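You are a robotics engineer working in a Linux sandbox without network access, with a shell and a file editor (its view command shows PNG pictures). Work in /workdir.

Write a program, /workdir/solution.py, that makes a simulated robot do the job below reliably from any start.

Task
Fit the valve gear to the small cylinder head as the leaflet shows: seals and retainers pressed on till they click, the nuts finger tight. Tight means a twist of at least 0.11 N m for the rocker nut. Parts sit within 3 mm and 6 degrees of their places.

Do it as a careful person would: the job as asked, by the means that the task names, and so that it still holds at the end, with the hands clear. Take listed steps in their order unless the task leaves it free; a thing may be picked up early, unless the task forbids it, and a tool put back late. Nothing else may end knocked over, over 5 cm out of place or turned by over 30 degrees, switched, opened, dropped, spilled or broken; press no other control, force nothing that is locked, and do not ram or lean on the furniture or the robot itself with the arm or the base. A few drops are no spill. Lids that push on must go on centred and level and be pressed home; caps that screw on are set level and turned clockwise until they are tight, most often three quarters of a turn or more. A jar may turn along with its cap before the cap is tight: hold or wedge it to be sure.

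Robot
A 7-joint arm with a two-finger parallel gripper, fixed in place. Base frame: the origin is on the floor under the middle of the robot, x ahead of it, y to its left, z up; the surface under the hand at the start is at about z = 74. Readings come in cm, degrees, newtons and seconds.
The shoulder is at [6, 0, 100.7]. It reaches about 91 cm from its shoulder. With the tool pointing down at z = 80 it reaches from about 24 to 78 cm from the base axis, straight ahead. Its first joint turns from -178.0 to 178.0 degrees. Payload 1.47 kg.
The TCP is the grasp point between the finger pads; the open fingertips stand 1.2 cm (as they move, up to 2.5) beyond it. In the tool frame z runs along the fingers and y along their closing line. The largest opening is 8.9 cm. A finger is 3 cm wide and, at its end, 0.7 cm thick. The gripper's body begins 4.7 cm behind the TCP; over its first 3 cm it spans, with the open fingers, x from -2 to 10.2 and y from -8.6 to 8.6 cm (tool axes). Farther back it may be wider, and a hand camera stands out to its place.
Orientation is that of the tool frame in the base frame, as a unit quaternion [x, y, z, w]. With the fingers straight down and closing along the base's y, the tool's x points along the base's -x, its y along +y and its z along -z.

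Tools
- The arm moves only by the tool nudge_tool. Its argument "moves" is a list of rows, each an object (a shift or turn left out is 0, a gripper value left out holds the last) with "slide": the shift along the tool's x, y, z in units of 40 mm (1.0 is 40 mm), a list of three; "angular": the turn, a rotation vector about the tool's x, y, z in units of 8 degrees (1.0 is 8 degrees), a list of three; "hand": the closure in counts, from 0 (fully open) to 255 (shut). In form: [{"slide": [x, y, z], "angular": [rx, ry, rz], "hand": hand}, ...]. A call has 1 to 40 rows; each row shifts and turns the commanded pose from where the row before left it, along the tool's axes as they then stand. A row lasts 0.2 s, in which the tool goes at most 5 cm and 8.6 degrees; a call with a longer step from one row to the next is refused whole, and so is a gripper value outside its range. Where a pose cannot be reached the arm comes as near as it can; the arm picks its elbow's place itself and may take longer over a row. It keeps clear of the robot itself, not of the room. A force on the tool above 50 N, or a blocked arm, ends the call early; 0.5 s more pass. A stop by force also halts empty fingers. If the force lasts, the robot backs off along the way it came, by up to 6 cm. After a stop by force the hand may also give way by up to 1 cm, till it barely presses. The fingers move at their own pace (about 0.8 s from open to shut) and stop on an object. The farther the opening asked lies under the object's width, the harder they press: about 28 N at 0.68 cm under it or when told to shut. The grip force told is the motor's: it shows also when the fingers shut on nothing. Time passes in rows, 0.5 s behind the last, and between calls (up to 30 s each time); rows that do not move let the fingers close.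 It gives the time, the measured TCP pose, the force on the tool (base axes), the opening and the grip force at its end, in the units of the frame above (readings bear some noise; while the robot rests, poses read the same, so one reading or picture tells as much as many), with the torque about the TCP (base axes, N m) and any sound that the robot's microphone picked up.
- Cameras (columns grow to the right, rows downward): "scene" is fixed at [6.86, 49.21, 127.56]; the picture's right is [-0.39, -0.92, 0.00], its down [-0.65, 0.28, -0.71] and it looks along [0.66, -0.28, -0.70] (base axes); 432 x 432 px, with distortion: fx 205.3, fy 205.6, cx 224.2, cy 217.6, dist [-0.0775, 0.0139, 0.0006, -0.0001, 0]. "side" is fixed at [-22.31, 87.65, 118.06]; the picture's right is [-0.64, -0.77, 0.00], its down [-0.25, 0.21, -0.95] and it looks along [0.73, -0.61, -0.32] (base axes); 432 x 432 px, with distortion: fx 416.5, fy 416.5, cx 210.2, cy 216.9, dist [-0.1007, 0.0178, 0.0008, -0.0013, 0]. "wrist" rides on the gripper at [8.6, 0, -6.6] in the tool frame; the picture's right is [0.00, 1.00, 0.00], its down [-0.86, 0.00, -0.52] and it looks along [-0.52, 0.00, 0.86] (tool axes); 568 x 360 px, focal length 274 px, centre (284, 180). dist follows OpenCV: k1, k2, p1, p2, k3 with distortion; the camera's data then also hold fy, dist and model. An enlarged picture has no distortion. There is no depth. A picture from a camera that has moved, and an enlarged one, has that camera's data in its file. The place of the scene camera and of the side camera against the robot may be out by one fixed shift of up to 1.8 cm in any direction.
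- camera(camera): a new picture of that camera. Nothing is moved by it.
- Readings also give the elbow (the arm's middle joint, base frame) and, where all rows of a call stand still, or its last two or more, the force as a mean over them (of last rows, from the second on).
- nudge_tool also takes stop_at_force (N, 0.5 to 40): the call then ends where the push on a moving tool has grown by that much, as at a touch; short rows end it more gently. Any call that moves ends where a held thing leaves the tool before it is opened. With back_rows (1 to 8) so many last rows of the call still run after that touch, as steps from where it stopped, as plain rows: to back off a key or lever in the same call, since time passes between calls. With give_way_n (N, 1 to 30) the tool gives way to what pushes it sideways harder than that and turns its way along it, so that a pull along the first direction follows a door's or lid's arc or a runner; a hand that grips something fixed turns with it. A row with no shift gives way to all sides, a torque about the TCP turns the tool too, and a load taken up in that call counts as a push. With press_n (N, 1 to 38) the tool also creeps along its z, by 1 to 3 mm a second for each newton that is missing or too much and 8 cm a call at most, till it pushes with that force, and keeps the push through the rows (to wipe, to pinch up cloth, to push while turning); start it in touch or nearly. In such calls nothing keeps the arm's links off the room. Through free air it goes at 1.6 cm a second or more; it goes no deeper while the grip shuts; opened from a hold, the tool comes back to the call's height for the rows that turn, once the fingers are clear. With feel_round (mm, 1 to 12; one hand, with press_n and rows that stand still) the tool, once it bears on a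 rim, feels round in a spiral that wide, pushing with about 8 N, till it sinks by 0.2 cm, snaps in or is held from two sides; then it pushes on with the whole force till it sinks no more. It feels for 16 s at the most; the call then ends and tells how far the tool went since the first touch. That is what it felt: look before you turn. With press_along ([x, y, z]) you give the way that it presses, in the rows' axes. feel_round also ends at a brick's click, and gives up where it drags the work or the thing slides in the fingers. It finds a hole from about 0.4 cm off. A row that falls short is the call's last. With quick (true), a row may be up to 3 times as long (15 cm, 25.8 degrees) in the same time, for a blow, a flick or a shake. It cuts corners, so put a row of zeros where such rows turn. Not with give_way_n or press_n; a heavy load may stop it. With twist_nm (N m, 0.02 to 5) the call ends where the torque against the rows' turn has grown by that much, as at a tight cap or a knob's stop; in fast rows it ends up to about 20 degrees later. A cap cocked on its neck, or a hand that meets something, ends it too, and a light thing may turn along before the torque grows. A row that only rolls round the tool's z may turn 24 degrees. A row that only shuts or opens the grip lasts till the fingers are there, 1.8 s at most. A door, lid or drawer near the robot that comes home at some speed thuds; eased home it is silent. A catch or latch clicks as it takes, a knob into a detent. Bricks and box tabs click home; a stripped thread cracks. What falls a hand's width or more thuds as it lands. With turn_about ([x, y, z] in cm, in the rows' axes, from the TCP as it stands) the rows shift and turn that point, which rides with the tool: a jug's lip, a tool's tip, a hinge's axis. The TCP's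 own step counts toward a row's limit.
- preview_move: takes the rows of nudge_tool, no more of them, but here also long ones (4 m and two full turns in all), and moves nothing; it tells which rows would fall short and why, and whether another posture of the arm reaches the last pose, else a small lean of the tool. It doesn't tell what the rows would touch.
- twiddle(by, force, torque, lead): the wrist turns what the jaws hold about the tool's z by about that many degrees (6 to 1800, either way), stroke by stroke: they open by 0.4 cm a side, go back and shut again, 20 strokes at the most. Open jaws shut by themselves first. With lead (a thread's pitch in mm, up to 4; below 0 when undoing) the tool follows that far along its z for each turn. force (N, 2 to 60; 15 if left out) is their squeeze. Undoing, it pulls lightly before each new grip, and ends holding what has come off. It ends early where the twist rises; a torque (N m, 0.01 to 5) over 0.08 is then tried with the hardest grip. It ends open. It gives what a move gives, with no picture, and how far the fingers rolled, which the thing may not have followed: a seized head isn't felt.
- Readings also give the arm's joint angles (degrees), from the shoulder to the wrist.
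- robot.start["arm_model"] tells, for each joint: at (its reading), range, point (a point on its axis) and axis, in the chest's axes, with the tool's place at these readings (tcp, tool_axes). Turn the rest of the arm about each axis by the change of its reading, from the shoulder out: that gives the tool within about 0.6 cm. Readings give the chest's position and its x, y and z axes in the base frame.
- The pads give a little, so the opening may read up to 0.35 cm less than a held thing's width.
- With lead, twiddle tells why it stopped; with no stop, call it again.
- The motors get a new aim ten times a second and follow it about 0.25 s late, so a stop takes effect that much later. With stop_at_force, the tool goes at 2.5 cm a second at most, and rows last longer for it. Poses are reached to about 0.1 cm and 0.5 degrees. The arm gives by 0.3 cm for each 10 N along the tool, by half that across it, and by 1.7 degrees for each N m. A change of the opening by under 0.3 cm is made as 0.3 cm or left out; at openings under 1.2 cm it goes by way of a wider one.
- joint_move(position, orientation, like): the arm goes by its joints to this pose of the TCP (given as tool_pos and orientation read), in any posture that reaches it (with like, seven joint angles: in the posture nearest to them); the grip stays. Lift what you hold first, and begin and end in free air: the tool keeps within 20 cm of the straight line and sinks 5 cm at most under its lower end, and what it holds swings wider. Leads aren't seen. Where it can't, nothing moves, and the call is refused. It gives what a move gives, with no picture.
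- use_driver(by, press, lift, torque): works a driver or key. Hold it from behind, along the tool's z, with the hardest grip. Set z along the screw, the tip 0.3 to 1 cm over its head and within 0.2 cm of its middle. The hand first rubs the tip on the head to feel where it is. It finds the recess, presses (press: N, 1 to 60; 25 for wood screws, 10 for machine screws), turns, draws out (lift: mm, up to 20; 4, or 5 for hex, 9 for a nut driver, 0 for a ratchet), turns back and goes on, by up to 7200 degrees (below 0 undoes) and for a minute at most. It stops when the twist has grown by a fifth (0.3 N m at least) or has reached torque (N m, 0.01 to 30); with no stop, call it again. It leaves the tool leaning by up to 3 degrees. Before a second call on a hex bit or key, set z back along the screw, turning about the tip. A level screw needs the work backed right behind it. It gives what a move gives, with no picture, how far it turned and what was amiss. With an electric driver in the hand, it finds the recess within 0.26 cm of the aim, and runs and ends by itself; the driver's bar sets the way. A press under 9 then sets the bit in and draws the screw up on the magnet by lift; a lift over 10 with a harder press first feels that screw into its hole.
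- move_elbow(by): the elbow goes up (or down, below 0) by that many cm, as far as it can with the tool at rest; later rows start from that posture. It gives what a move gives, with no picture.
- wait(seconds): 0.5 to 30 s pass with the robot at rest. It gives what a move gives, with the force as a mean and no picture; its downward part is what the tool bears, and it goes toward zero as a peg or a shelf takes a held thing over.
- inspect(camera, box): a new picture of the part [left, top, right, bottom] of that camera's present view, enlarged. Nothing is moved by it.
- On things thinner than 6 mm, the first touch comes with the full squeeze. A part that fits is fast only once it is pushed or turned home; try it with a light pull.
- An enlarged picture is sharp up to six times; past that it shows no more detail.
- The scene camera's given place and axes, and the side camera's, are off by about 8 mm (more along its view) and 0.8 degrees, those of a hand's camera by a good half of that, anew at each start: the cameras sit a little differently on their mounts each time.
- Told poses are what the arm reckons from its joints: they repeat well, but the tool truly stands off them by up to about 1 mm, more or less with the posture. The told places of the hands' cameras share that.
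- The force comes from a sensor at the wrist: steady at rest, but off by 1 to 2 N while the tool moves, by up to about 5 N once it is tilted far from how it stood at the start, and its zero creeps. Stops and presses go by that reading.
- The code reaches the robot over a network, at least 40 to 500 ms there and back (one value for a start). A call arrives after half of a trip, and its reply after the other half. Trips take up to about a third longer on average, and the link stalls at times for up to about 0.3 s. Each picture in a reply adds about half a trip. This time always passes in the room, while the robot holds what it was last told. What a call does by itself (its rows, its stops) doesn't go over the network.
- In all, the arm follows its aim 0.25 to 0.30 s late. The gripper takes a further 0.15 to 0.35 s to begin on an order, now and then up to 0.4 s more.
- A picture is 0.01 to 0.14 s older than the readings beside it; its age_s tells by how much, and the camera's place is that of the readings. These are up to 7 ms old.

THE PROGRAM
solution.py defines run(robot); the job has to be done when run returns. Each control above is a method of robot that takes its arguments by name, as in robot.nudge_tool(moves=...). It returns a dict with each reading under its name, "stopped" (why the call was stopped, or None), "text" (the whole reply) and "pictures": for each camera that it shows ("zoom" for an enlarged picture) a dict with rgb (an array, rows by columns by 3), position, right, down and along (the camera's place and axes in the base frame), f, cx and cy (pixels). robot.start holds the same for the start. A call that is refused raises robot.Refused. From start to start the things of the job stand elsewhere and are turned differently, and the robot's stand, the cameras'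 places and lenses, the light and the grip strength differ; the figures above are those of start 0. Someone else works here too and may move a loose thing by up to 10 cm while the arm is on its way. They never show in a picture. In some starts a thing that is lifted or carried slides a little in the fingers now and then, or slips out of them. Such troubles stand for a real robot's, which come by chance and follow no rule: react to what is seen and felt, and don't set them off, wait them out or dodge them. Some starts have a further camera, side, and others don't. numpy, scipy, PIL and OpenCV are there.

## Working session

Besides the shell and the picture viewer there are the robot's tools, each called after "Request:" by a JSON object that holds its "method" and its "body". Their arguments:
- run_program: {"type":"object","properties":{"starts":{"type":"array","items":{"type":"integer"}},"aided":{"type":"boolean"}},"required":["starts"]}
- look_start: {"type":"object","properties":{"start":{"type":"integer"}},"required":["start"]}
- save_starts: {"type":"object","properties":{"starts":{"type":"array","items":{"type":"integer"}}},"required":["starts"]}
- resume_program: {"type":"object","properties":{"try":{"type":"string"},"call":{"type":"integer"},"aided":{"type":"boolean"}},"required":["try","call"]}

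Start 0 reads:
time: 0.0
tool_pos: [36.91, 16.55, 107.76]
orientation: [0.0, 1.0, 0.0, 0.0]
ft_force: [0.0, 0.0, 0.0]
wrist_torque: [0.0, 0.0, 0.0]
width: 8.88
gripper_force: 0.0
joint angles: [62.7, -28.5, -26.4, 122.4, -12.3, 83.7, -139.4]
elbow: [3.59, -9.8, 128.72]
chest position: [-0.01, 0.01, 100.7]
chest axes: [[1.0, 0.0, 0.0], [0.0, 1.0, 0.0], [0.0, 0.0, 1.0]]
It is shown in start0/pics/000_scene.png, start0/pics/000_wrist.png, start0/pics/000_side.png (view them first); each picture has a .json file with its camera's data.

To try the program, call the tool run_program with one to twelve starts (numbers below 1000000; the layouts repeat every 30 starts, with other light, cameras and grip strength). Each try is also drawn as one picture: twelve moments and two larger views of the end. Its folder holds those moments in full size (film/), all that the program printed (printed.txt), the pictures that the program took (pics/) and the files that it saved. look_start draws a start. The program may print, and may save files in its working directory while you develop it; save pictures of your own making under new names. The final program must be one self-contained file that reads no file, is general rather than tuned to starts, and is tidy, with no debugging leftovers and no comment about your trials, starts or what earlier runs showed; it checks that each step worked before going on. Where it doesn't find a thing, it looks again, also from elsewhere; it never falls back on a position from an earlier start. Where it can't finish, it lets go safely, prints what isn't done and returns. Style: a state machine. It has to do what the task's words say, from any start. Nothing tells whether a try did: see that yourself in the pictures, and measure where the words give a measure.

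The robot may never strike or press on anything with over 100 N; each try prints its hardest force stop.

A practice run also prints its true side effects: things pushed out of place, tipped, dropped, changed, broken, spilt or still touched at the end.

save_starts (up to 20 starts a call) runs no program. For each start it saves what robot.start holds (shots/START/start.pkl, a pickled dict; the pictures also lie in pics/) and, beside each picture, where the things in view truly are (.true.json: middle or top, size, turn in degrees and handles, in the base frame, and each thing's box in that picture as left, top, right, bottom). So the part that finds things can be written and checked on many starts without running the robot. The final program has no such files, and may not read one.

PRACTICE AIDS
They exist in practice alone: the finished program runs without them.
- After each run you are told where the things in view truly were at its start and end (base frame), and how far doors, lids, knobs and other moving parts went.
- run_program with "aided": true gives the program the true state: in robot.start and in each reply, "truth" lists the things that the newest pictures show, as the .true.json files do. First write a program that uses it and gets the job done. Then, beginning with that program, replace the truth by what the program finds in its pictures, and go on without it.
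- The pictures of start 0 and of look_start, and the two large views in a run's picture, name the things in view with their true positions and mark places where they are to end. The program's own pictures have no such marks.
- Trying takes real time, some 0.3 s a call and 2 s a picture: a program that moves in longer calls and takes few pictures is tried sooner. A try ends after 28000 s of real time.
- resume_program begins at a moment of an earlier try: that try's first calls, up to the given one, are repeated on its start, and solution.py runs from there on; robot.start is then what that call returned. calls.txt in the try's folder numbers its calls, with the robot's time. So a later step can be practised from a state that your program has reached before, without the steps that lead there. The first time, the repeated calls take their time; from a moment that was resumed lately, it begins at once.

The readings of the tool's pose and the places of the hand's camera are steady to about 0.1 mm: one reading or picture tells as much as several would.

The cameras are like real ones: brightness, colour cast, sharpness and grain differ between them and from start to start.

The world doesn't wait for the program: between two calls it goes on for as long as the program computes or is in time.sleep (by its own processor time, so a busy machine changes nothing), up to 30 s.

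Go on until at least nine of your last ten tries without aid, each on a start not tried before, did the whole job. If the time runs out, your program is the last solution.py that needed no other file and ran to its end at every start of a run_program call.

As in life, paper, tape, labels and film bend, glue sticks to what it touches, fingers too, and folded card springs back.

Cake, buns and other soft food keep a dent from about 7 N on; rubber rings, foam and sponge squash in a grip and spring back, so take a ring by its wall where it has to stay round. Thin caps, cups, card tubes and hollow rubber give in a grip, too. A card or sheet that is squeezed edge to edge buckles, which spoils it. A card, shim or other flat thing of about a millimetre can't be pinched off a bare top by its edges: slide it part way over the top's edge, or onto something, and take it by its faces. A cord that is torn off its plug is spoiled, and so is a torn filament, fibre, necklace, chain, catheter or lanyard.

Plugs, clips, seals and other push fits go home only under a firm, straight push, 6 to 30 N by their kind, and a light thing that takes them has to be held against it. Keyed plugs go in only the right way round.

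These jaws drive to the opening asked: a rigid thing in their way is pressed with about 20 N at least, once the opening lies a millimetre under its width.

```bash
cd /workdir; ls -laR . | head -50; for f in start0/pics/*.json; do echo $f; cat $f; echo; done; nproc; free -g; python3 -c "import sys, numpy, scipy, cv2, PIL; print(sys.version, numpy.__version__, scipy.__version__, cv2.__version__, PIL.__version__)"
```

```text
.:
total 16
drwxr-xr-x  4 agent agent 4096 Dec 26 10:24 .
drwxr-xr-x 22 root  root  4096 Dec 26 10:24 ..
drwxr-xr-x  2 agent agent 4096 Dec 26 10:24 pics
drwxr-xr-x  3 agent agent 4096 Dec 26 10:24 start0

./pics:
total 8
drwxr-xr-x 2 agent agent 4096 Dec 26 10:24 .
drwxr-xr-x 4 agent agent 4096 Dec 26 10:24 ..

./start0:
total 12
drwxr-xr-x 3 agent agent 4096 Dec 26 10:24 .
drwxr-xr-x 4 agent agent 4096 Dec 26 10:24 ..
drwxr-xr-x 2 agent agent 4096 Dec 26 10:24 pics

./start0/pics:
total 812
drwxr-xr-x 2 agent agent   4096 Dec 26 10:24 .
drwxr-xr-x 3 agent agent   4096 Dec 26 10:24 ..
-rw-r--r-- 1 agent agent    274 Jan  1  1970 000_scene.json
-rw-r--r-- 1 agent agent 272148 Jan  1  1970 000_scene.png
-rw-r--r-- 1 agent agent    274 Jan  1  1970 000_side.json
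-rw-r--r-- 1 agent agent 251870 Jan  1  1970 000_side.png
-rw-r--r-- 1 agent agent    193 Jan  1  1970 000_wrist.json
-rw-r--r-- 1 agent agent 281346 Jan  1  1970 000_wrist.png
start0/pics/000_scene.json
{"position": [6.86, 49.21, 127.56], "right": [-0.3931, -0.9195, 0.0], "down": [-0.6453, 0.2759, -0.7124], "along": [0.655, -0.2801, -0.7018], "f": 205.3, "cx": 224.2, "cy": 217.6, "fy": 205.6, "dist": [-0.0775, 0.0139, 0.0006, -0.0001, 0], "model": "radial", "age_s": 0.029}
start0/pics/000_side.json
{"position": [-22.31, 87.65, 118.06], "right": [-0.6399, -0.7685, 0.0], "down": [-0.2467, 0.2054, -0.9471], "along": [0.7278, -0.606, -0.321], "f": 416.5, "cx": 210.2, "cy": 216.9, "fy": 416.5, "dist": [-0.1007, 0.0178, 0.0008, -0.0013, 0], "model": "radial", "age_s": 0.04}
start0/pics/000_wrist.json
{"position": [28.34, 16.55, 114.47], "right": [-0.0006, 1.0, 0.0005], "down": [0.8553, 0.0002, 0.5182], "along": [0.5182, 0.0008, -0.8553], "f": 274.4, "cx": 284.0, "cy": 180.0, "age_s": 0.025}
2
               total        used        free      shared  buff/cache   available
Mem:               3           0           3           0           0           3
Swap:              0           0           0
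3.13.15 (main, Aug  5 2026, 12:25:43) [GCC 15.3.0] 2.3.5 1.16.1 4.12.0 12.3.0
```

View /workdir/start0/pics/000_scene.png

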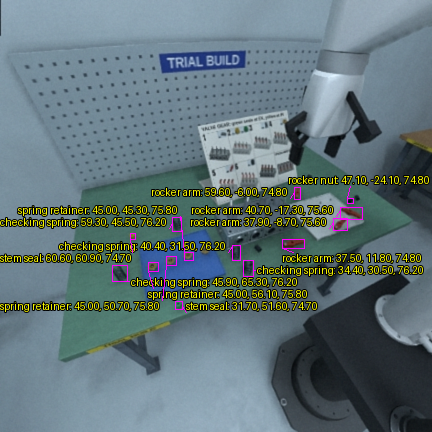

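View /workdir/start0/pics/000_wrist.png

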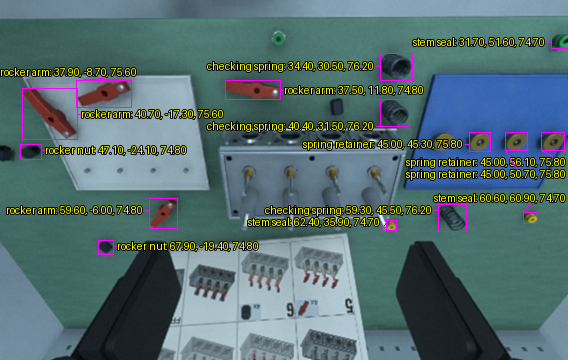

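View /workdir/start0/pics/000_side.png

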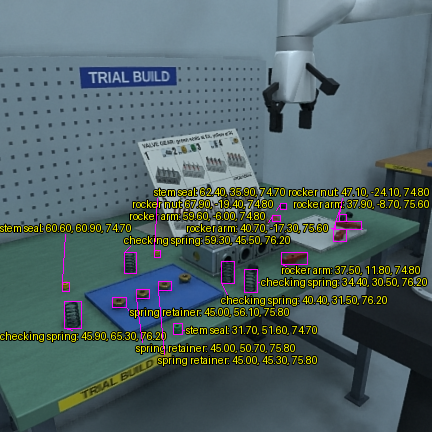

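Request:
{"method": "save_starts", "body": {"starts": [0,1,2,3,4,5,6,7,8,9,10,11,12,13,14,15,16,17,18,19]}}

```text
shots/0: start.pkl, pics/000_scene.true.json, pics/000_wrist.true.json, pics/000_side.true.json
shots/1: start.pkl, pics/000_scene.true.json, pics/000_wrist.true.json, pics/000_side.true.json
shots/2: start.pkl, pics/000_scene.true.json, pics/000_wrist.true.json, pics/000_side.true.json
shots/3: start.pkl, pics/000_scene.true.json, pics/000_wrist.true.json, pics/000_side.true.json
shots/4: start.pkl, pics/000_scene.true.json, pics/000_wrist.true.json, pics/000_side.true.json
shots/5: start.pkl, pics/000_scene.true.json, pics/000_wrist.true.json, pics/000_side.true.json
shots/6: start.pkl, pics/000_scene.true.json, pics/000_wrist.true.json, pics/000_side.true.json
shots/7: start.pkl, pics/000_scene.true.json, pics/000_wrist.true.json, pics/000_side.true.json
shots/8: start.pkl, pics/000_scene.true.json, pics/000_wrist.true.json, pics/000_side.true.json
shots/9: start.pkl, pics/000_scene.true.json, pics/000_wrist.true.json, pics/000_side.true.json
shots/10: start.pkl, pics/000_scene.true.json, pics/000_wrist.true.json, pics/000_side.true.json
shots/11: start.pkl, pics/000_scene.true.json, pics/000_wrist.true.json, pics/000_side.true.json
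shots/12: start.pkl, pics/000_scene.true.json, pics/000_wrist.true.json, pics/000_side.true.json
shots/13: start.pkl, pics/000_scene.true.json, pics/000_wrist.true.json, pics/000_side.true.json
shots/14: start.pkl, pics/000_scene.true.json, pics/000_wrist.true.json, pics/000_side.true.json
shots/15: start.pkl, pics/000_scene.true.json, pics/000_wrist.true.json, pics/000_side.true.json
shots/16: start.pkl, pics/000_scene.true.json, pics/000_wrist.true.json, pics/000_side.true.json
shots/17: start.pkl, pics/000_scene.true.json, pics/000_wrist.true.json, pics/000_side.true.json
shots/18: start.pkl, pics/000_scene.true.json, pics/000_wrist.true.json, pics/000_side.true.json
shots/19: start.pkl, pics/000_scene.true.json, pics/000_wrist.true.json, pics/000_side.true.json
```

Request:
{"method": "look_start", "body": {"start": 1}}

```text
time: 0.0
tool_pos: [35.83, 0.75, 109.15]
orientation: [0.001, 1.0, -0.001, 0.0]
ft_force: [0.0, 0.0, 0.0]
wrist_torque: [0.0, 0.0, 0.0]
width: 8.9
gripper_force: 0.0
joint angles: [76.9, -58.1, -40.6, 124.2, -34.7, 103.8, -136.7]
elbow: [4.19, -23.02, 119.6]
chest position: [0.03, -0.0, 100.72]
chest axes: [[1.0, -0.0002, 0.0], [0.0002, 1.0, 0.0], [0.0, 0.0, 1.0]]
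pictures: runs/002_start1/pics/000_scene.png, runs/002_start1/pics/000_wrist.png, runs/002_start1/pics/000_side.png
```

Request:
{"method": "save_starts", "body": {"starts": [20,21,22,23,24,25,26,27,28,29]}}

```text
shots/20: start.pkl, pics/000_scene.true.json, pics/000_wrist.true.json, pics/000_side.true.json
shots/21: start.pkl, pics/000_scene.true.json, pics/000_wrist.true.json, pics/000_side.true.json
shots/22: start.pkl, pics/000_scene.true.json, pics/000_wrist.true.json, pics/000_side.true.json
shots/23: start.pkl, pics/000_scene.true.json, pics/000_wrist.true.json, pics/000_side.true.json
shots/24: start.pkl, pics/000_scene.true.json, pics/000_wrist.true.json, pics/000_side.true.json
shots/25: start.pkl, pics/000_scene.true.json, pics/000_wrist.true.json, pics/000_side.true.json
shots/26: start.pkl, pics/000_scene.true.json, pics/000_wrist.true.json, pics/000_side.true.json
shots/27: start.pkl, pics/000_scene.true.json, pics/000_wrist.true.json, pics/000_side.true.json
shots/28: start.pkl, pics/000_scene.true.json, pics/000_wrist.true.json, pics/000_side.true.json
shots/29: start.pkl, pics/000_scene.true.json, pics/000_wrist.true.json, pics/000_side.true.json
```

```bash
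cd /workdir; ls -R shots/0; for f in shots/0/pics/*.true.json; do echo $f; cat $f; echo; done; python3 -c "
import pickle
d=pickle.load(open('shots/0/start.pkl','rb'))
for k,v in d.items():
    if k!='pictures': print(k,':',v)
for k,v in d['pictures'].items(): print(k,{a:(b if a!='rgb' else b.shape) for a,b in v.items()})
"
```

```text
shots/0:
pics
start.pkl

shots/0/pics:
000_scene.json
000_scene.png
000_scene.true.json
000_side.json
000_side.png
000_side.true.json
000_wrist.json
000_wrist.png
000_wrist.true.json
shots/0/pics/000_scene.true.json
{"time_s": 0.0, "things": [{"name": "checking spring", "centre": [45.9, 65.3, 76.2], "size": [2.6, 2.6, 4.4], "yaw": 179.0, "tilt": 0, "foot_top_z": [74.0, 78.4], "box": [112, 265, 127, 281]}, {"name": "rocker arm", "centre": [40.7, -17.3, 75.6], "size": [2.2, 7.5, 1.6], "yaw": -63.0, "tilt": 1, "foot_top_z": [74.8, 76.5], "box": [340, 207, 362, 219]}, {"name": "checking spring", "centre": [59.3, 45.5, 76.2], "size": [2.6, 2.6, 4.4], "yaw": 45.0, "tilt": 0, "foot_top_z": [74.0, 78.4], "box": [172, 217, 181, 231]}, {"name": "rocker arm", "centre": [59.6, -6.0, 74.8], "size": [2.2, 7.5, 1.6], "yaw": 48.0, "tilt": 0, "foot_top_z": [74.0, 75.6], "box": [294, 187, 300, 199]}, {"name": "checking spring", "centre": [34.4, 30.5, 76.2], "size": [2.6, 2.6, 4.4], "yaw": 127.0, "tilt": 0, "foot_top_z": [74.0, 78.4], "box": [243, 260, 253, 276]}, {"name": "rocker arm", "centre": [37.5, 11.8, 74.8], "size": [2.2, 7.5, 1.6], "yaw": -8.0, "tilt": 0, "foot_top_z": [74.0, 75.6], "box": [282, 239, 304, 248]}, {"name": "checking spring", "centre": [40.4, 31.5, 76.2], "size": [2.6, 2.6, 4.4], "yaw": 177.0, "tilt": 0, "foot_top_z": [74.0, 78.4], "box": [232, 245, 240, 260]}, {"name": "rocker arm", "centre": [37.9, -8.7, 75.6], "size": [2.2, 7.5, 1.6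], "yaw": 17.0, "tilt": 0, "foot_top_z": [74.8, 76.4], "box": [333, 218, 347, 230]}, {"name": "stem seal", "centre": [31.7, 51.6, 74.7], "size": [1.6, 1.6, 1.4], "yaw": -170.0, "tilt": 0, "foot_top_z": [74.0, 75.3], "box": [175, 301, 182, 309]}, {"name": "spring retainer", "centre": [45.0, 56.1, 75.8], "size": [2.7, 2.7, 1.0], "yaw": -90.0, "tilt": 0, "foot_top_z": [75.3, 76.2], "box": [148, 262, 158, 271]}, {"name": "rocker nut", "centre": [47.1, -24.1, 74.8], "size": [1.6, 1.8, 2.0], "yaw": -164.0, "tilt": 90, "foot_top_z": [74.0, 75.6], "box": [347, 198, 353, 203]}, {"name": "stem seal", "centre": [60.6, 60.9, 74.7], "size": [1.6, 1.6, 1.4], "yaw": -39.0, "tilt": 0, "foot_top_z": [74.0, 75.3], "box": [130, 233, 135, 239]}, {"name": "spring retainer", "centre": [45.0, 50.7, 75.8], "size": [2.7, 2.7, 1.0], "yaw": -90.0, "tilt": 0, "foot_top_z": [75.3, 76.2], "box": [166, 256, 176, 265]}, {"name": "rocker nut", "centre": [67.9, -19.4, 74.8], "size": [1.6, 1.8, 2.0], "yaw": 107.0, "tilt": 90, "foot_top_z": [74.0, 75.6]}, {"name": "stem seal", "centre": [62.4, 35.9, 74.7], "size": [1.6, 1.6, 1.4], "yaw": 154.0, "tilt": 0, "foot_top_z": [74.0, 75.3]}, {"name": "spring retainer", "centre": [45.0, 45.3, 75.8], "size": [2.7, 2.7, 1.0], "yaw": -90.0, "tilt": 0, "foot_top_z": [75.3, 76.2], "box": [184, 252, 193, 260]}]}
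shots/0/pics/000_side.true.json
{"time_s": 0.0, "things": [{"name": "checking spring", "centre": [45.9, 65.3, 76.2], "size": [2.6, 2.6, 4.4], "yaw": 179.0, "tilt": 0, "foot_top_z": [74.0, 78.4], "box": [64, 301, 81, 328]}, {"name": "rocker arm", "centre": [40.7, -17.3, 75.6], "size": [2.2, 7.5, 1.6], "yaw": -63.0, "tilt": 1, "foot_top_z": [74.8, 76.5], "box": [335, 221, 361, 229]}, {"name": "checking spring", "centre": [59.3, 45.5, 76.2], "size": [2.6, 2.6, 4.4], "yaw": 45.0, "tilt": 0, "foot_top_z": [74.0, 78.4], "box": [124, 252, 136, 273]}, {"name": "rocker arm", "centre": [59.6, -6.0, 74.8], "size": [2.2, 7.5, 1.6], "yaw": 48.0, "tilt": 0, "foot_top_z": [74.0, 75.6], "box": [272, 215, 280, 221]}, {"name": "checking spring", "centre": [34.4, 30.5, 76.2], "size": [2.6, 2.6, 4.4], "yaw": 127.0, "tilt": 0, "foot_top_z": [74.0, 78.4], "box": [244, 269, 257, 292]}, {"name": "rocker arm", "centre": [37.5, 11.8, 74.8], "size": [2.2, 7.5, 1.6], "yaw": -8.0, "tilt": 0, "foot_top_z": [74.0, 75.6], "box": [281, 252, 307, 264]}, {"name": "checking spring", "centre": [40.4, 31.5, 76.2], "size": [2.6, 2.6, 4.4], "yaw": 177.0, "tilt": 0, "foot_top_z": [74.0, 78.4], "box": [221, 261, 234, 283]}, {"name": "rocker arm", "centre": [37.9, -8.7, 75.6], "size": [2.2, 7.5, 1.6], "yaw": 17.0, "tilt": 0, "foot_top_z": [74.8, 76.4], "box": [333, 229, 346, 241]}, {"name": "stem seal", "centre": [31.7, 51.6, 74.7], "size": [1.6, 1.6, 1.4], "yaw": -170.0, "tilt": 0, "foot_top_z": [74.0, 75.3], "box": [173, 323, 182, 334]}, {"name": "spring retainer", "centre": [45.0, 56.1, 75.8], "size": [2.7, 2.7, 1.0], "yaw": -90.0, "tilt": 0, "foot_top_z": [75.3, 76.2], "box": [112, 297, 126, 307]}, {"name": "rocker nut", "centre": [47.1, -24.1, 74.8], "size": [1.6, 1.8, 2.0], "yaw": -164.0, "tilt": 90, "foot_top_z":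 [74.0, 75.6], "box": [339, 214, 346, 221]}, {"name": "stem seal", "centre": [60.6, 60.9, 74.7], "size": [1.6, 1.6, 1.4], "yaw": -39.0, "tilt": 0, "foot_top_z": [74.0, 75.3], "box": [62, 282, 69, 291]}, {"name": "spring retainer", "centre": [45.0, 50.7, 75.8], "size": [2.7, 2.7, 1.0], "yaw": -90.0, "tilt": 0, "foot_top_z": [75.3, 76.2], "box": [136, 289, 149, 298]}, {"name": "rocker nut", "centre": [67.9, -19.4, 74.8], "size": [1.6, 1.8, 2.0], "yaw": 107.0, "tilt": 90, "foot_top_z": [74.0, 75.6], "box": [280, 203, 286, 209]}, {"name": "stem seal", "centre": [62.4, 35.9, 74.7], "size": [1.6, 1.6, 1.4], "yaw": 154.0, "tilt": 0, "foot_top_z": [74.0, 75.3], "box": [154, 250, 160, 257]}, {"name": "spring retainer", "centre": [45.0, 45.3, 75.8], "size": [2.7, 2.7, 1.0], "yaw": -90.0, "tilt": 0, "foot_top_z": [75.3, 76.2], "box": [158, 281, 171, 290]}]}
shots/0/pics/000_wrist.true.json
{"time_s": 0.0, "things": [{"name": "checking spring", "centre": [45.9, 65.3, 76.2], "size": [2.6, 2.6, 4.4], "yaw": 179.0, "tilt": 0, "foot_top_z": [74.0, 78.4]}, {"name": "rocker arm", "centre": [40.7, -17.3, 75.6], "size": [2.2, 7.5, 1.6], "yaw": -63.0, "tilt": 1, "foot_top_z": [74.8, 76.5], "box": [22, 88, 77, 139]}, {"name": "checking spring", "centre": [59.3, 45.5, 76.2], "size": [2.6, 2.6, 4.4], "yaw": 45.0, "tilt": 0, "foot_top_z": [74.0, 78.4], "box": [438, 204, 466, 231]}, {"name": "rocker arm", "centre": [59.6, -6.0, 74.8], "size": [2.2, 7.5, 1.6], "yaw": 48.0, "tilt": 0, "foot_top_z": [74.0, 75.6], "box": [149, 198, 177, 228]}, {"name": "checking spring", "centre": [34.4, 30.5, 76.2], "size": [2.6, 2.6, 4.4], "yaw": 127.0, "tilt": 0, "foot_top_z": [74.0, 78.4], "box": [380, 53, 412, 80]}, {"name": "rocker arm", "centre": [37.5, 11.8, 74.8], "size": [2.2, 7.5, 1.6], "yaw": -8.0, "tilt":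 0, "foot_top_z": [74.0, 75.6], "box": [225, 80, 280, 99]}, {"name": "checking spring", "centre": [40.4, 31.5, 76.2], "size": [2.6, 2.6, 4.4], "yaw": 177.0, "tilt": 0, "foot_top_z": [74.0, 78.4], "box": [380, 99, 409, 126]}, {"name": "rocker arm", "centre": [37.9, -8.7, 75.6], "size": [2.2, 7.5, 1.6], "yaw": 17.0, "tilt": 0, "foot_top_z": [74.8, 76.4], "box": [76, 80, 131, 107]}, {"name": "stem seal", "centre": [31.7, 51.6, 74.7], "size": [1.6, 1.6, 1.4], "yaw": -170.0, "tilt": 0, "foot_top_z": [74.0, 75.3], "box": [551, 33, 568, 48]}, {"name": "spring retainer", "centre": [45.0, 56.1, 75.8], "size": [2.7, 2.7, 1.0], "yaw": -90.0, "tilt": 0, "foot_top_z": [75.3, 76.2], "box": [541, 132, 564, 150]}, {"name": "rocker nut", "centre": [47.1, -24.1, 74.8], "size": [1.6, 1.8, 2.0], "yaw": -164.0, "tilt": 90, "foot_top_z": [74.0, 75.6], "box": [20, 144, 41, 159]}, {"name": "stem seal", "centre": [60.6, 60.9, 74.7], "size": [1.6, 1.6, 1.4], "yaw": -39.0, "tilt": 0, "foot_top_z": [74.0, 75.3], "box": [523, 212, 537, 223]}, {"name": "spring retainer", "centre": [45.0, 50.7, 75.8], "size": [2.7, 2.7, 1.0], "yaw": -90.0, "tilt": 0, "foot_top_z": [75.3, 76.2], "box": [505, 132, 527, 150]}, {"name": "rocker nut", "centre": [67.9, -19.4, 74.8], "size": [1.6, 1.8, 2.0], "yaw": 107.0, "tilt": 90, "foot_top_z": [74.0, 75.6], "box": [98, 240, 113, 254]}, {"name": "stem seal", "centre": [62.4, 35.9, 74.7], "size": [1.6, 1.6, 1.4], "yaw": 154.0, "tilt": 0, "foot_top_z": [74.0, 75.3], "box": [386, 220, 396, 230]}, {"name": "spring retainer", "centre": [45.0, 45.3, 75.8], "size": [2.7, 2.7, 1.0], "yaw": -90.0, "tilt": 0, "foot_top_z": [75.3, 76.2], "box": [469, 132, 490, 151]}]}
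stopped : None
text : time: 0.0
tool_pos: [36.91, 16.55, 107.76]
orientation: [0.0, 1.0, 0.0, 0.0]
ft_force: [0.0, 0.0, 0.0]
wrist_torque: [0.0, 0.0, 0.0]
width: 8.88
gripper_force: 0.0
joint angles: [62.7, -28.5, -26.4, 122.4, -12.3, 83.7, -139.4]
elbow: [3.59, -9.8, 128.72]
chest position: [-0.01, 0.01, 100.7]
chest axes: [[1.0, 0.0, 0.0], [0.0, 1.0, 0.0], [0.0, 0.0, 1.0]]
time : 0.0
tool_pos : [36.91, 16.55, 107.76]
orientation : [0.0, 1.0, 0.0, 0.0]
ft_force : [0.0, 0.0, 0.0]
wrist_torque : [0.0, 0.0, 0.0]
width : 8.88
gripper_force : 0.0
joint angles : [62.7, -28.5, -26.4, 122.4, -12.3, 83.7, -139.4]
elbow : [3.59, -9.8, 128.72]
chest position : [-0.01, 0.01, 100.7]
chest axes : [[1.0, 0.0, 0.0], [0.0, 1.0, 0.0], [0.0, 0.0, 1.0]]
arm_model : {'at': [62.72, -28.48, -26.38, 122.42, -12.34, 83.66, -139.43], 'range': [[-175.0, 175.0], [-116.0, 118.0], [-175.0, 175.0], [-3.0, 181.0], [-175.0, 175.0], [-95.0, 178.0], [-175.0, 175.0]], 'point': [[6.0, 0.0, 0.0], [6.0, 0.0, 0.0], [-0.4, -12.42, 25.75], [3.56, -9.81, 28.0], [31.14, 11.6, 31.74], [31.14, 11.6, 31.74], [36.92, 16.54, 22.04]], 'axis': [[0.0, 0.0, 1.0], [-0.8888, 0.4583, 0.0], [-0.2186, -0.4239, 0.879], [-0.6172, 0.7577, 0.2119], [0.7552, 0.6461, -0.1105], [-0.6501, 0.7598, -0.0004], [0.0002, -0.0004, -1.0]], 'slides': [False, False, False, False, False, False, False], 'tcp': [36.92, 16.54, 7.06], 'tool_axes': [[-1.0, 0.0003, -0.0002], [0.0003, 1.0, -0.0004], [0.0002, -0.0004, -1.0]]}
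scene {'position': array([  6.86,  49.21, 127.56]), 'right': array([-0.3931, -0.9195,  0.    ]), 'down': array([-0.6453,  0.2759, -0.7124]), 'along': array([ 0.655 , -0.2801, -0.7018]), 'f': 205.3, 'cx': 224.2, 'cy': 217.6, 'fy': 205.6, 'dist': array([-0.0775,  0.0139,  0.0006, -0.0001,  0.    ]), 'model': 'radial', 'age_s': 0.029, 'rgb': (432, 432, 3)}
wrist {'position': array([ 28.34,  16.55, 114.47]), 'right': array([-6.e-04,  1.e+00,  5.e-04]), 'down': array([8.553e-01, 2.000e-04, 5.182e-01]), 'along': array([ 5.182e-01,  8.000e-04, -8.553e-01]), 'f': 274.4, 'cx': 284.0, 'cy': 180.0, 'age_s': 0.025, 'rgb': (360, 568, 3)}
side {'position': array([-22.31,  87.65, 118.06]), 'right': array([-0.6399, -0.7685,  0.    ]), 'down': array([-0.2467,  0.2054, -0.9471]), 'along': array([ 0.7278, -0.606 , -0.321 ]), 'f': 416.5, 'cx': 210.2, 'cy': 216.9, 'fy': 416.5, 'dist': array([-0.1007,  0.0178,  0.0008, -0.0013,  0.    ]), 'model': 'radial', 'age_s': 0.04, 'rgb': (432, 432, 3)}
```

```bash
cd /workdir; mkdir -p v; cat > montage.py <<'E'
import sys,cv2,numpy as np
def montage(files,out,cols,scale=1.0,label=True):
    ims=[cv2.imread(f) if isinstance(f,str) else f for f in files]
    h=max(i.shape[0] for i in ims);w=max(i.shape[1] for i in ims)
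    rows=(len(ims)+cols-1)//cols
    M=np.zeros((rows*h,cols*w,3),np.uint8)
    for k,i in enumerate(ims):
        i=i.copy()
        if label: cv2.putText(i,(files[k].split('/')[-1][:-4] if label is True and isinstance(files[k],str) else str(label[k] if label is not True else k)),(3,14),0,0.5,(0,255,255),1)
        M[(k//cols)*h:(k//cols)*h+i.shape[0],(k%cols)*w:(k%cols)*w+i.shape[1]]=i
    if scale!=1: M=cv2.resize(M,None,fx=scale,fy=scale,interpolation=cv2.INTER_AREA if scale<1 else cv2.INTER_CUBIC)
    cv2.imwrite(out,M)
if __name__=='__main__':
    montage(sys.argv[4:],sys.argv[1],int(sys.argv[2]),float(sys.argv[3]))
E
python3 -c "
from montage import montage
for b in range(3):
    r=range(b*10,b*10+10)
    montage([f'shots/{i}/pics/000_wrist.png' for i in r],f'v/w{b}.png',3,label=list(r))
montage([f'shots/{i}/pics/000_scene.png' for i in range(12)],f'v/s0.png',4,label=list(range(12)))
"; ls shots/*/pics/000_side.png | wc -l
```

```text
30
```

View /workdir/v/w0.png

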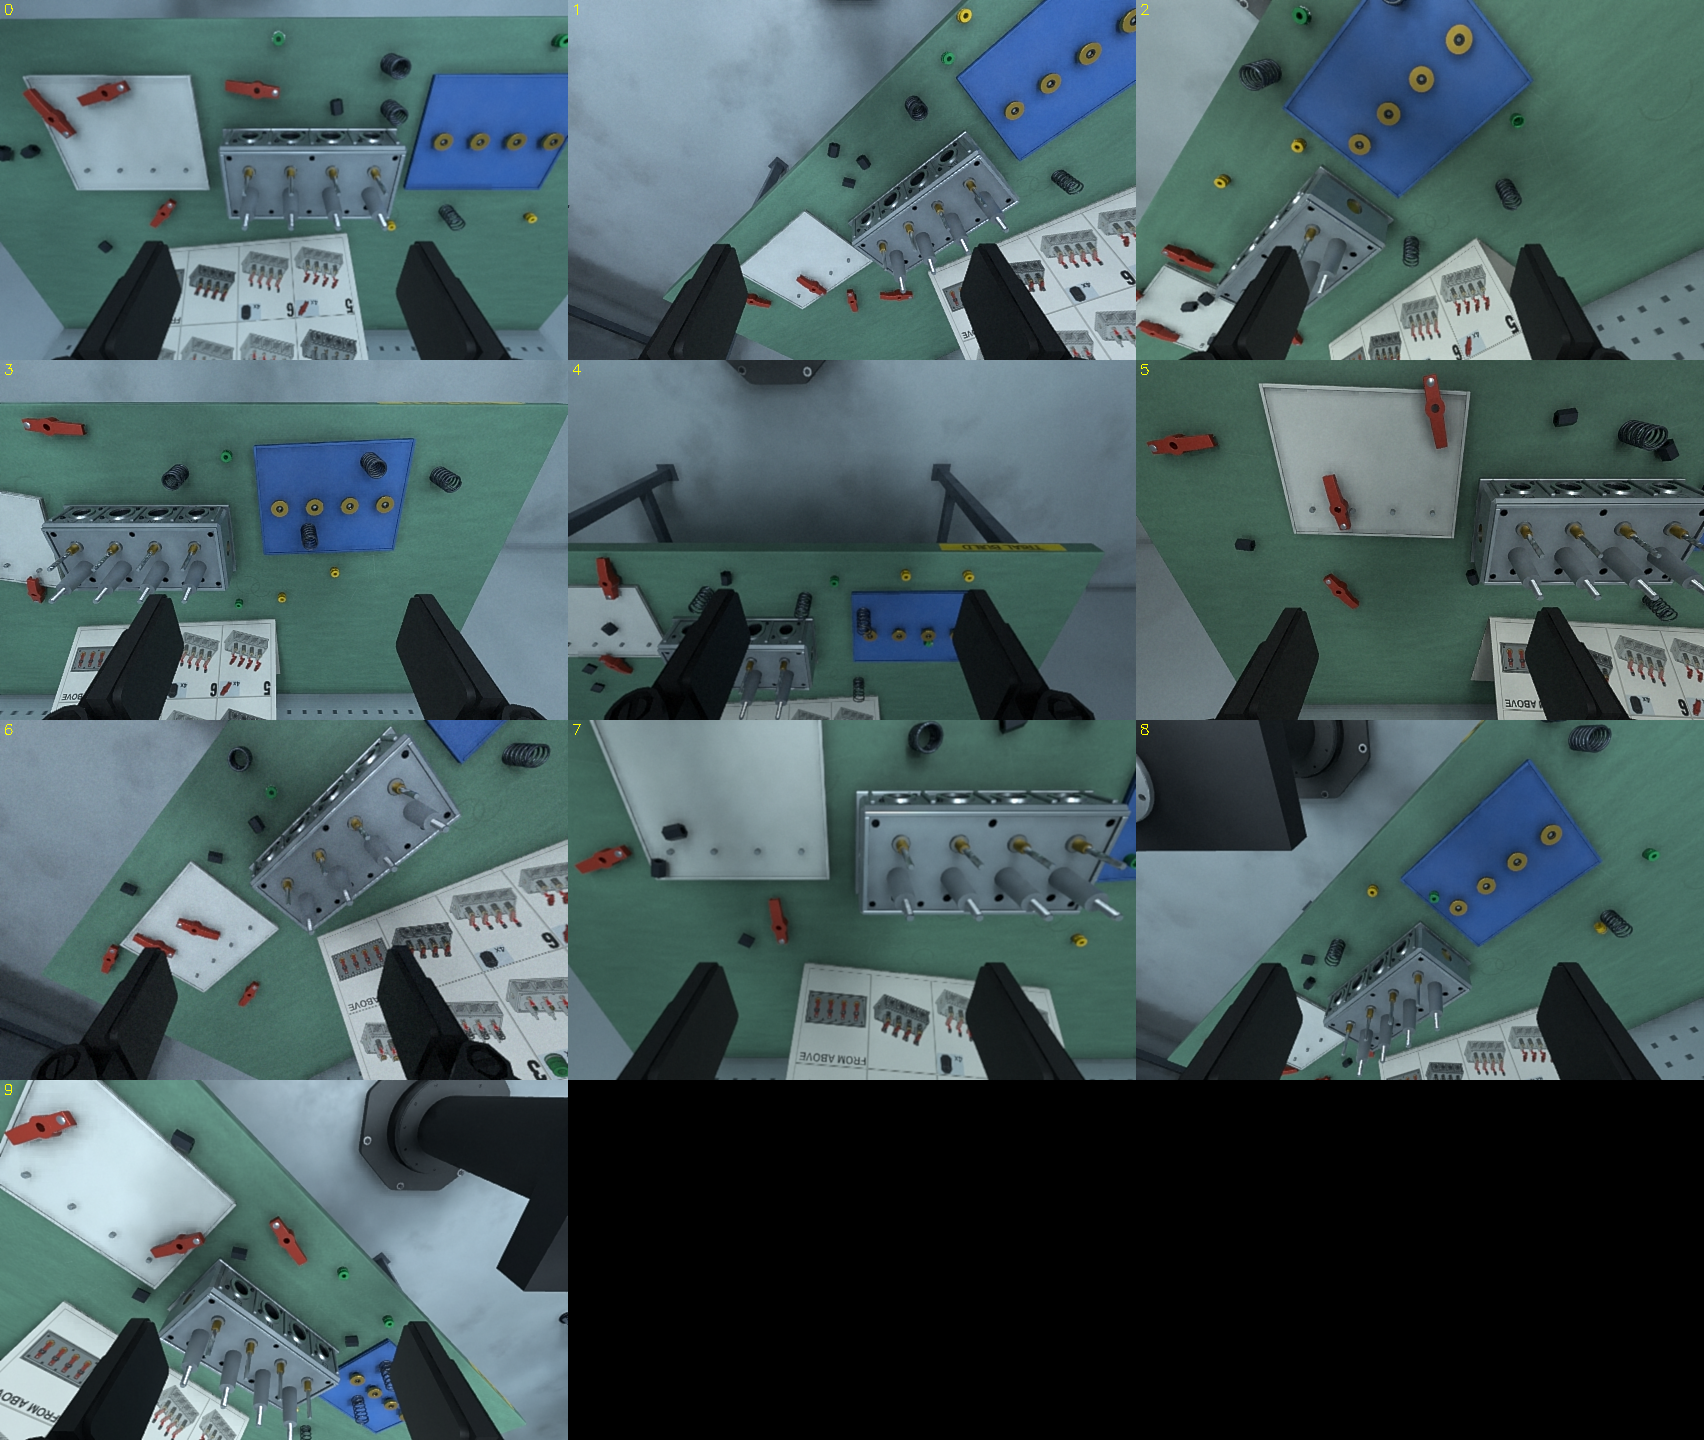

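View /workdir/v/s0.png

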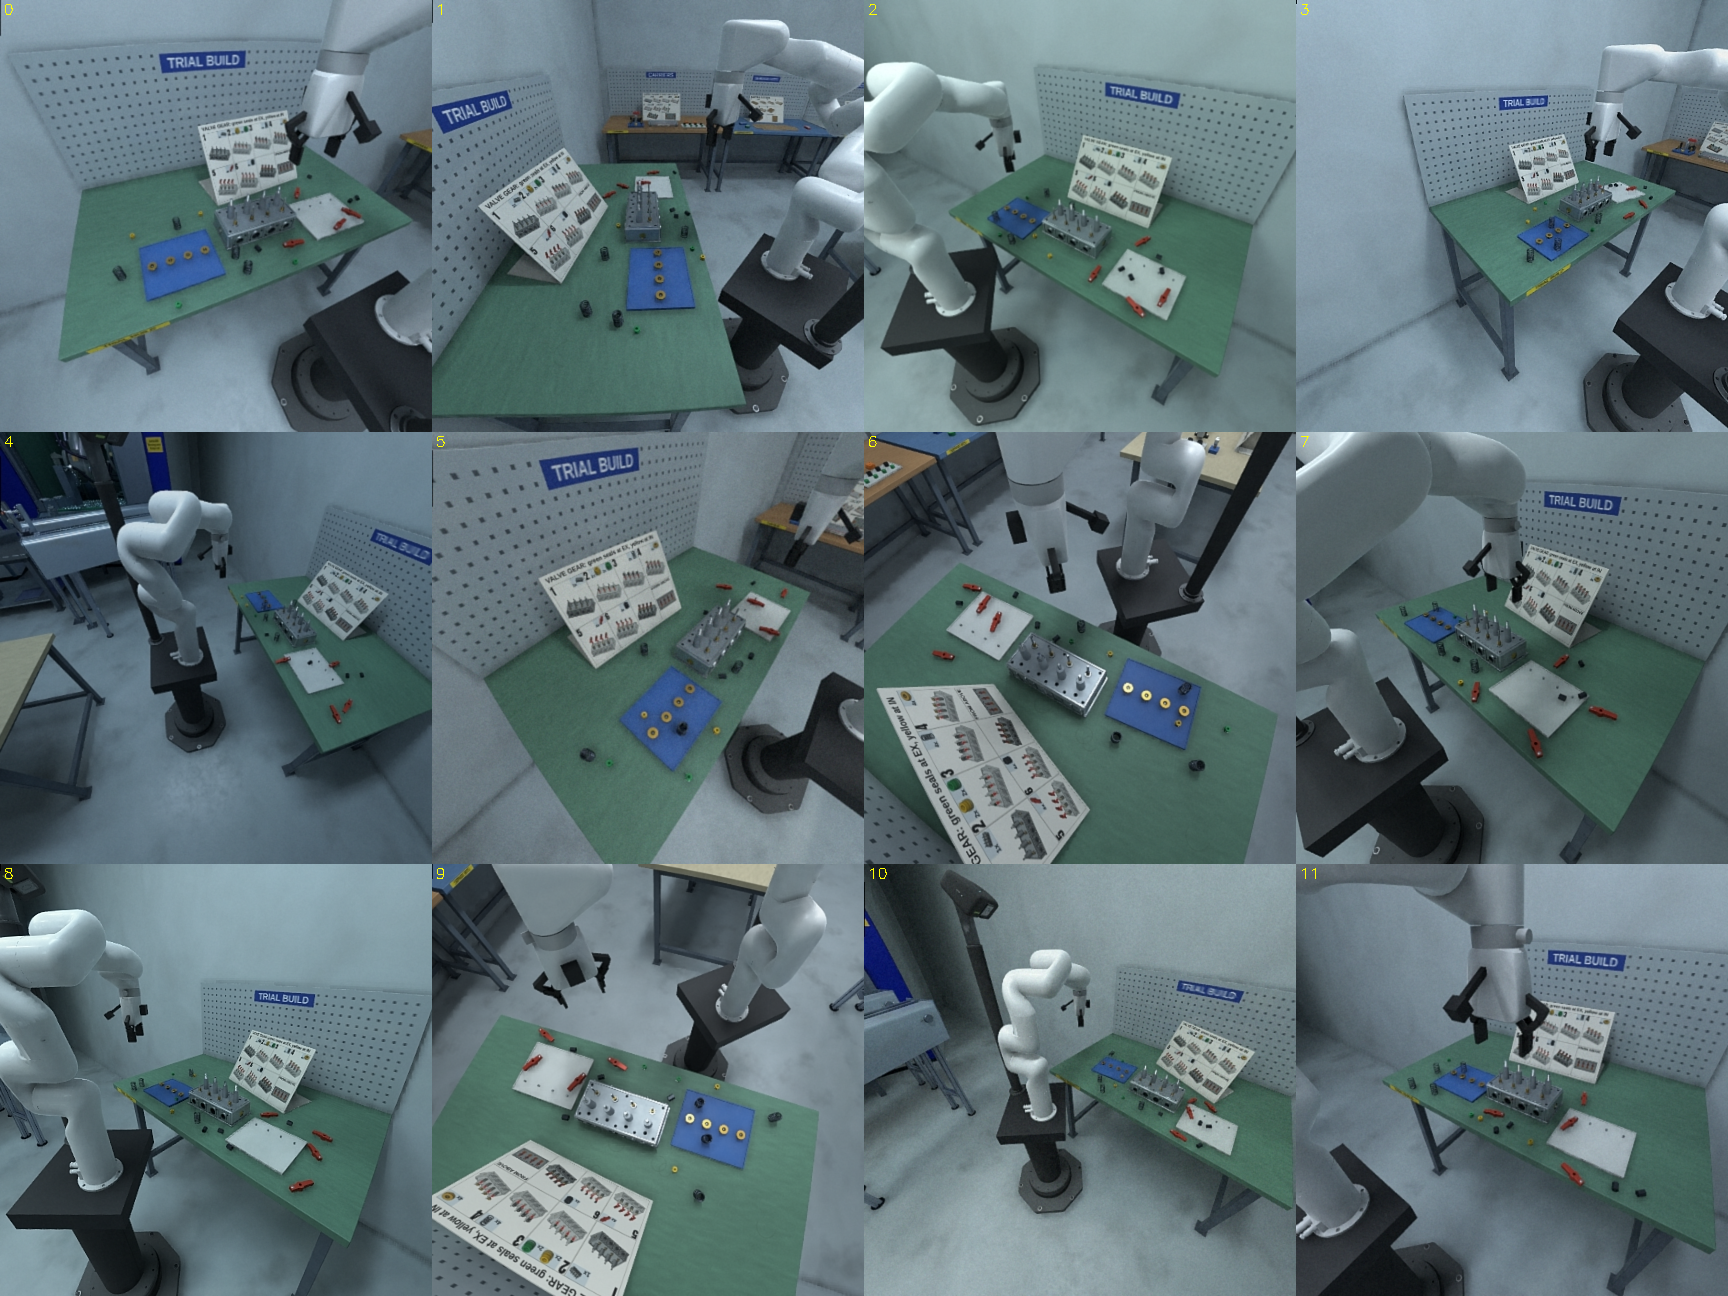

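```bash
cd /workdir; cat > solution.py <<'E'
import numpy as np, cv2, time
def run(robot):
    def sv(n,r,k='zoom'):
        cv2.imwrite(n+'.png',r['pictures'][k]['rgb'][...,::-1])
        print(n,{a:(b if a!='rgb' else b.shape) for a,b in r['pictures'][k].items()})
    print([m for m in dir(robot) if not m.startswith('_')])
    print(robot.start.get('truth'))
    r=robot.inspect(camera='side',box=[130,125,270,225]); sv('leaf',r); print(r['text'])
    r=robot.inspect(camera='side',box=[200,200,290,280]); sv('headside',r)
    r=robot.inspect(camera='wrist',box=[210,115,420,240]); sv('head',r)
    r=robot.inspect(camera='wrist',box=[160,225,370,360]); sv('leafw',r)
    r=robot.nudge_tool(moves=[{'slide':[0,0,0]}]); print(r['text']); print(r.keys(), r['pictures'].keys())
    r=robot.nudge_tool(moves=[{'angular':[0,-1,0]}]*3); print(r['text']); print(r.keys(), r['pictures'].keys())
    r=robot.camera(camera='wrist'); sv('w2',r,'wrist'); print(r['text'])
E
```

```text
(no output)
```

Request:
{"method": "run_program", "body": {"starts": [0], "aided": true}}

```text
start 0: the program ran to its end; ended at 5 s after 7 calls; force stops 0; side effects: none; picture: runs/004_start0/film.png
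truly, at the start (base frame, cm): checking spring middle [45.9, 65.3, 76.2], turned 179.0 degrees; rocker arm middle [40.7, -17.3, 75.6], turned -63.0 degrees; checking spring middle [59.3, 45.5, 76.2], turned 45.0 degrees; rocker arm middle [59.6, -6.0, 74.8], turned 48.0 degrees; checking spring middle [34.4, 30.5, 76.2], turned 127.0 degrees; rocker arm middle [37.5, 11.8, 74.8], turned -8.0 degrees; checking spring middle [40.4, 31.5, 76.2], turned 177.0 degrees; rocker arm middle [37.9, -8.7, 75.6], turned 17.0 degrees; stem seal middle [31.7, 51.6, 74.7], turned -170.0 degrees; spring retainer middle [45.0, 56.1, 75.8], turned -90.0 degrees; rocker nut middle [47.1, -24.1, 74.8], turned -164.0 degrees; stem seal middle [60.6, 60.9, 74.7], turned -39.0 degrees; spring retainer middle [45.0, 50.7, 75.8], turned -90.0 degrees; rocker nut middle [67.9, -19.4, 74.8], turned 107.0 degrees; stem seal middle [62.4, 35.9, 74.7], turned 154.0 degrees; spring retainer middle [45.0, 45.3, 75.8], turned -90.0 degrees
truly, at the end (base frame, cm): checking spring middle [45.9, 65.3, 76.2], turned 179.0 degrees; rocker arm middle [40.7, -17.3, 75.6], turned -63.0 degrees; checking spring middle [59.3, 45.5, 76.2], turned 45.0 degrees; rocker arm middle [59.6, -6.0, 74.8], turned 48.0 degrees; checking spring middle [34.4, 30.5, 76.2], turned 127.0 degrees; rocker arm middle [37.5, 11.8, 74.8], turned -8.0 degrees; checking spring middle [40.4, 31.5, 76.2], turned 177.0 degrees; rocker arm middle [37.9, -8.7, 75.6], turned 17.0 degrees; stem seal middle [31.7, 51.6, 74.7], turned -170.0 degrees; spring retainer middle [45.0, 56.1, 75.8], turned -90.0 degrees; rocker nut middle [47.1, -24.1, 74.8], turned -164.0 degrees; stem seal middle [60.6, 60.9, 74.7], turned -39.0 degrees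; spring retainer middle [45.0, 50.7, 75.8], turned -90.0 degrees; rocker nut middle [67.9, -19.4, 74.8], turned 107.0 degrees; stem seal middle [62.4, 35.9, 74.7], turned 154.0 degrees; spring retainer middle [45.0, 45.3, 75.8], turned -90.0 degrees

headside {'position': array([-22.31,  87.65, 118.06]), 'right': array([-0.6399, -0.7685,  0.    ]), 'down': array([-0.2467,  0.2054, -0.9471]), 'along': array([ 0.7278, -0.606 , -0.321 ]), 'f': 1987.0, 'cx': 48.4, 'cy': 104.9, 'age_s': 0.043, 'rgb': (432, 432, 3)}
head {'position': array([ 28.34,  16.55, 114.47]), 'right': array([-6.e-04,  1.e+00,  5.e-04]), 'down': array([8.553e-01, 3.000e-04, 5.182e-01]), 'along': array([ 5.182e-01,  8.000e-04, -8.553e-01]), 'f': 742.1, 'cx': 200.2, 'cy': 186.8, 'age_s': 0.032, 'rgb': (360, 568, 3)}
leafw {'position': array([ 28.34,  16.55, 114.47]), 'right': array([-6.e-04,  1.e+00,  5.e-04]), 'down': array([8.553e-01, 3.000e-04, 5.182e-01]), 'along': array([ 5.182e-01,  8.000e-04, -8.553e-01]), 'f': 731.7, 'cx': 334.7, 'cy': -120.0, 'age_s': 0.027, 'rgb': (360, 568, 3)}
time: 2.9
tool_pos: [36.91, 16.54, 107.76]
orientation: [0.0, 1.0, 0.0, 0.0]
ft_force: [0.0, 0.1, 0.0]
mean force: [0.02, -0.01, -0.01]
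wrist_torque: [0.0, 0.01, 0.0]
width: 8.88
gripper_force: 0.1
joint angles: [62.7, -28.5, -26.4, 122.4, -12.3, 83.7, -139.4]
elbow: [3.59, -9.8, 128.72]
joints allow a turn about the tool's z of: [340.0, -100.0]
chest position: [-0.01, 0.01, 100.7]
chest axes: [[1.0, 0.0, 0.0], [0.0, 1.0, 0.0], [0.0, 0.0, 1.0]]
dict_keys(['stopped', 'text', 'time', 'tool_pos', 'orientation', 'ft_force', 'mean force', 'wrist_torque', 'width', 'gripper_force', 'joint angles', 'elbow', "joints allow a turn about the tool's z of", 'chest position', 'chest axes', 'truth', 'pictures']) dict_keys([])
time: 4.4
tool_pos: [36.9, 16.6, 107.75]
orientation: [0.002, 0.979, 0.0, 0.205]
ft_force: [-0.1, -0.3, 0.1]
wrist_torque: [0.05, -0.03, 0.02]
width: 8.88
gripper_force: 0.1
joint angles: [57.0, -43.1, -14.6, 140.0, -28.8, 66.9, -127.0]
elbow: [-1.81, -14.4, 125.6]
joints allow a turn about the tool's z of: [260.0, -80.0]
chest position: [-0.02, 0.01, 100.7]
chest axes: [[1.0, 0.0, 0.0001], [0.0, 1.0, 0.0], [-0.0001, 0.0, 1.0]]
dict_keys(['stopped', 'text', 'time', 'tool_pos', 'orientation', 'ft_force', 'wrist_torque', 'width', 'gripper_force', 'joint angles', 'elbow', "joints allow a turn about the tool's z of", 'chest position', 'chest axes', 'truth', 'pictures']) dict_keys([])
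w2 {'position': array([ 26.41,  16.64, 110.43]), 'right': array([0.0021, 1.    , 0.0025]), 'down': array([ 0.5749, -0.0033,  0.8182]), 'along': array([ 8.182e-01, -3.000e-04, -5.749e-01]), 'f': 274.4, 'cx': 284.0, 'cy': 180.0, 'age_s': 0.025, 'rgb': (360, 568, 3)}
taken
```

```bash
cd /workdir; ls -R runs/004_start0; cat runs/004_start0/calls.txt; head -c 1500 runs/004_start0/printed.txt; python3 montage.py v/a.png 2 1.5 runs/004_start0/{leaf,headside,head,leafw}.png
```

```text
runs/004_start0:
calls.txt
film
film.png
head.png
headside.png
leaf.png
leafw.png
pics
printed.txt
solution.py
w2.png

runs/004_start0/film:
00_0s.png
01_0s.png
02_0s.png
03_0s.png
04_0s.png
05_0s.png
06_5s.png
07_5s.png
08_5s.png
09_5s.png
10_5s.png
11_5s.png

runs/004_start0/pics:
000_scene.json
000_scene.png
000_side.json
000_side.png
000_wrist.json
000_wrist.png
001_zoom.json
001_zoom.png
002_zoom.json
002_zoom.png
003_zoom.json
003_zoom.png
004_zoom.json
004_zoom.png
007_wrist.json
007_wrist.png
1 0.2 s inspect
2 0.7 s inspect
3 1.2 s inspect
4 1.6 s inspect
5 2.9 s nudge_tool
6 4.4 s nudge_tool
7 4.8 s camera
['Refused', 'start']
[{'name': 'checking spring', 'centre': [45.9, 65.3, 76.2], 'size': [2.6, 2.6, 4.4], 'yaw': 179.0, 'tilt': 0, 'foot_top_z': [74.0, 78.4]}, {'name': 'rocker arm', 'centre': [40.7, -17.3, 75.6], 'size': [2.2, 7.5, 1.6], 'yaw': -63.0, 'tilt': 1, 'foot_top_z': [74.8, 76.5]}, {'name': 'checking spring', 'centre': [59.3, 45.5, 76.2], 'size': [2.6, 2.6, 4.4], 'yaw': 45.0, 'tilt': 0, 'foot_top_z': [74.0, 78.4]}, {'name': 'rocker arm', 'centre': [59.6, -6.0, 74.8], 'size': [2.2, 7.5, 1.6], 'yaw': 48.0, 'tilt': 0, 'foot_top_z': [74.0, 75.6]}, {'name': 'checking spring', 'centre': [34.4, 30.5, 76.2], 'size': [2.6, 2.6, 4.4], 'yaw': 127.0, 'tilt': 0, 'foot_top_z': [74.0, 78.4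]}, {'name': 'rocker arm', 'centre': [37.5, 11.8, 74.8], 'size': [2.2, 7.5, 1.6], 'yaw': -8.0, 'tilt': 0, 'foot_top_z': [74.0, 75.6]}, {'name': 'checking spring', 'centre': [40.4, 31.5, 76.2], 'size': [2.6, 2.6, 4.4], 'yaw': 177.0, 'tilt': 0, 'foot_top_z': [74.0, 78.4]}, {'name': 'rocker arm', 'centre': [37.9, -8.7, 75.6], 'size': [2.2, 7.5, 1.6], 'yaw': 17.0, 'tilt': 0, 'foot_top_z': [74.8, 76.4]}, {'name': 'stem seal', 'centre': [31.7, 51.6, 74.7], 'size': [1.6, 1.6, 1.4], 'yaw': -170.0, 'tilt': 0, 'foot_top_z': [74.0, 75.3]}, {'name': 'spring retainer', 'centre': [45.0, 56.1, 75.8], 'size': [2.7, 2.7, 1.0], 'yaw': -90.0, 'tilt': 0, 'foot_top_z': [75.3, 76.2]}, {'name': 'rocker nut', 'centre': [47.1, -24.1, 74.8], 'size': [1.6, 1.8, 2.0], 'yaw': -164.0, 'tilt': 90, 'foot_top_z': [74.0, 75.6]}, {
```

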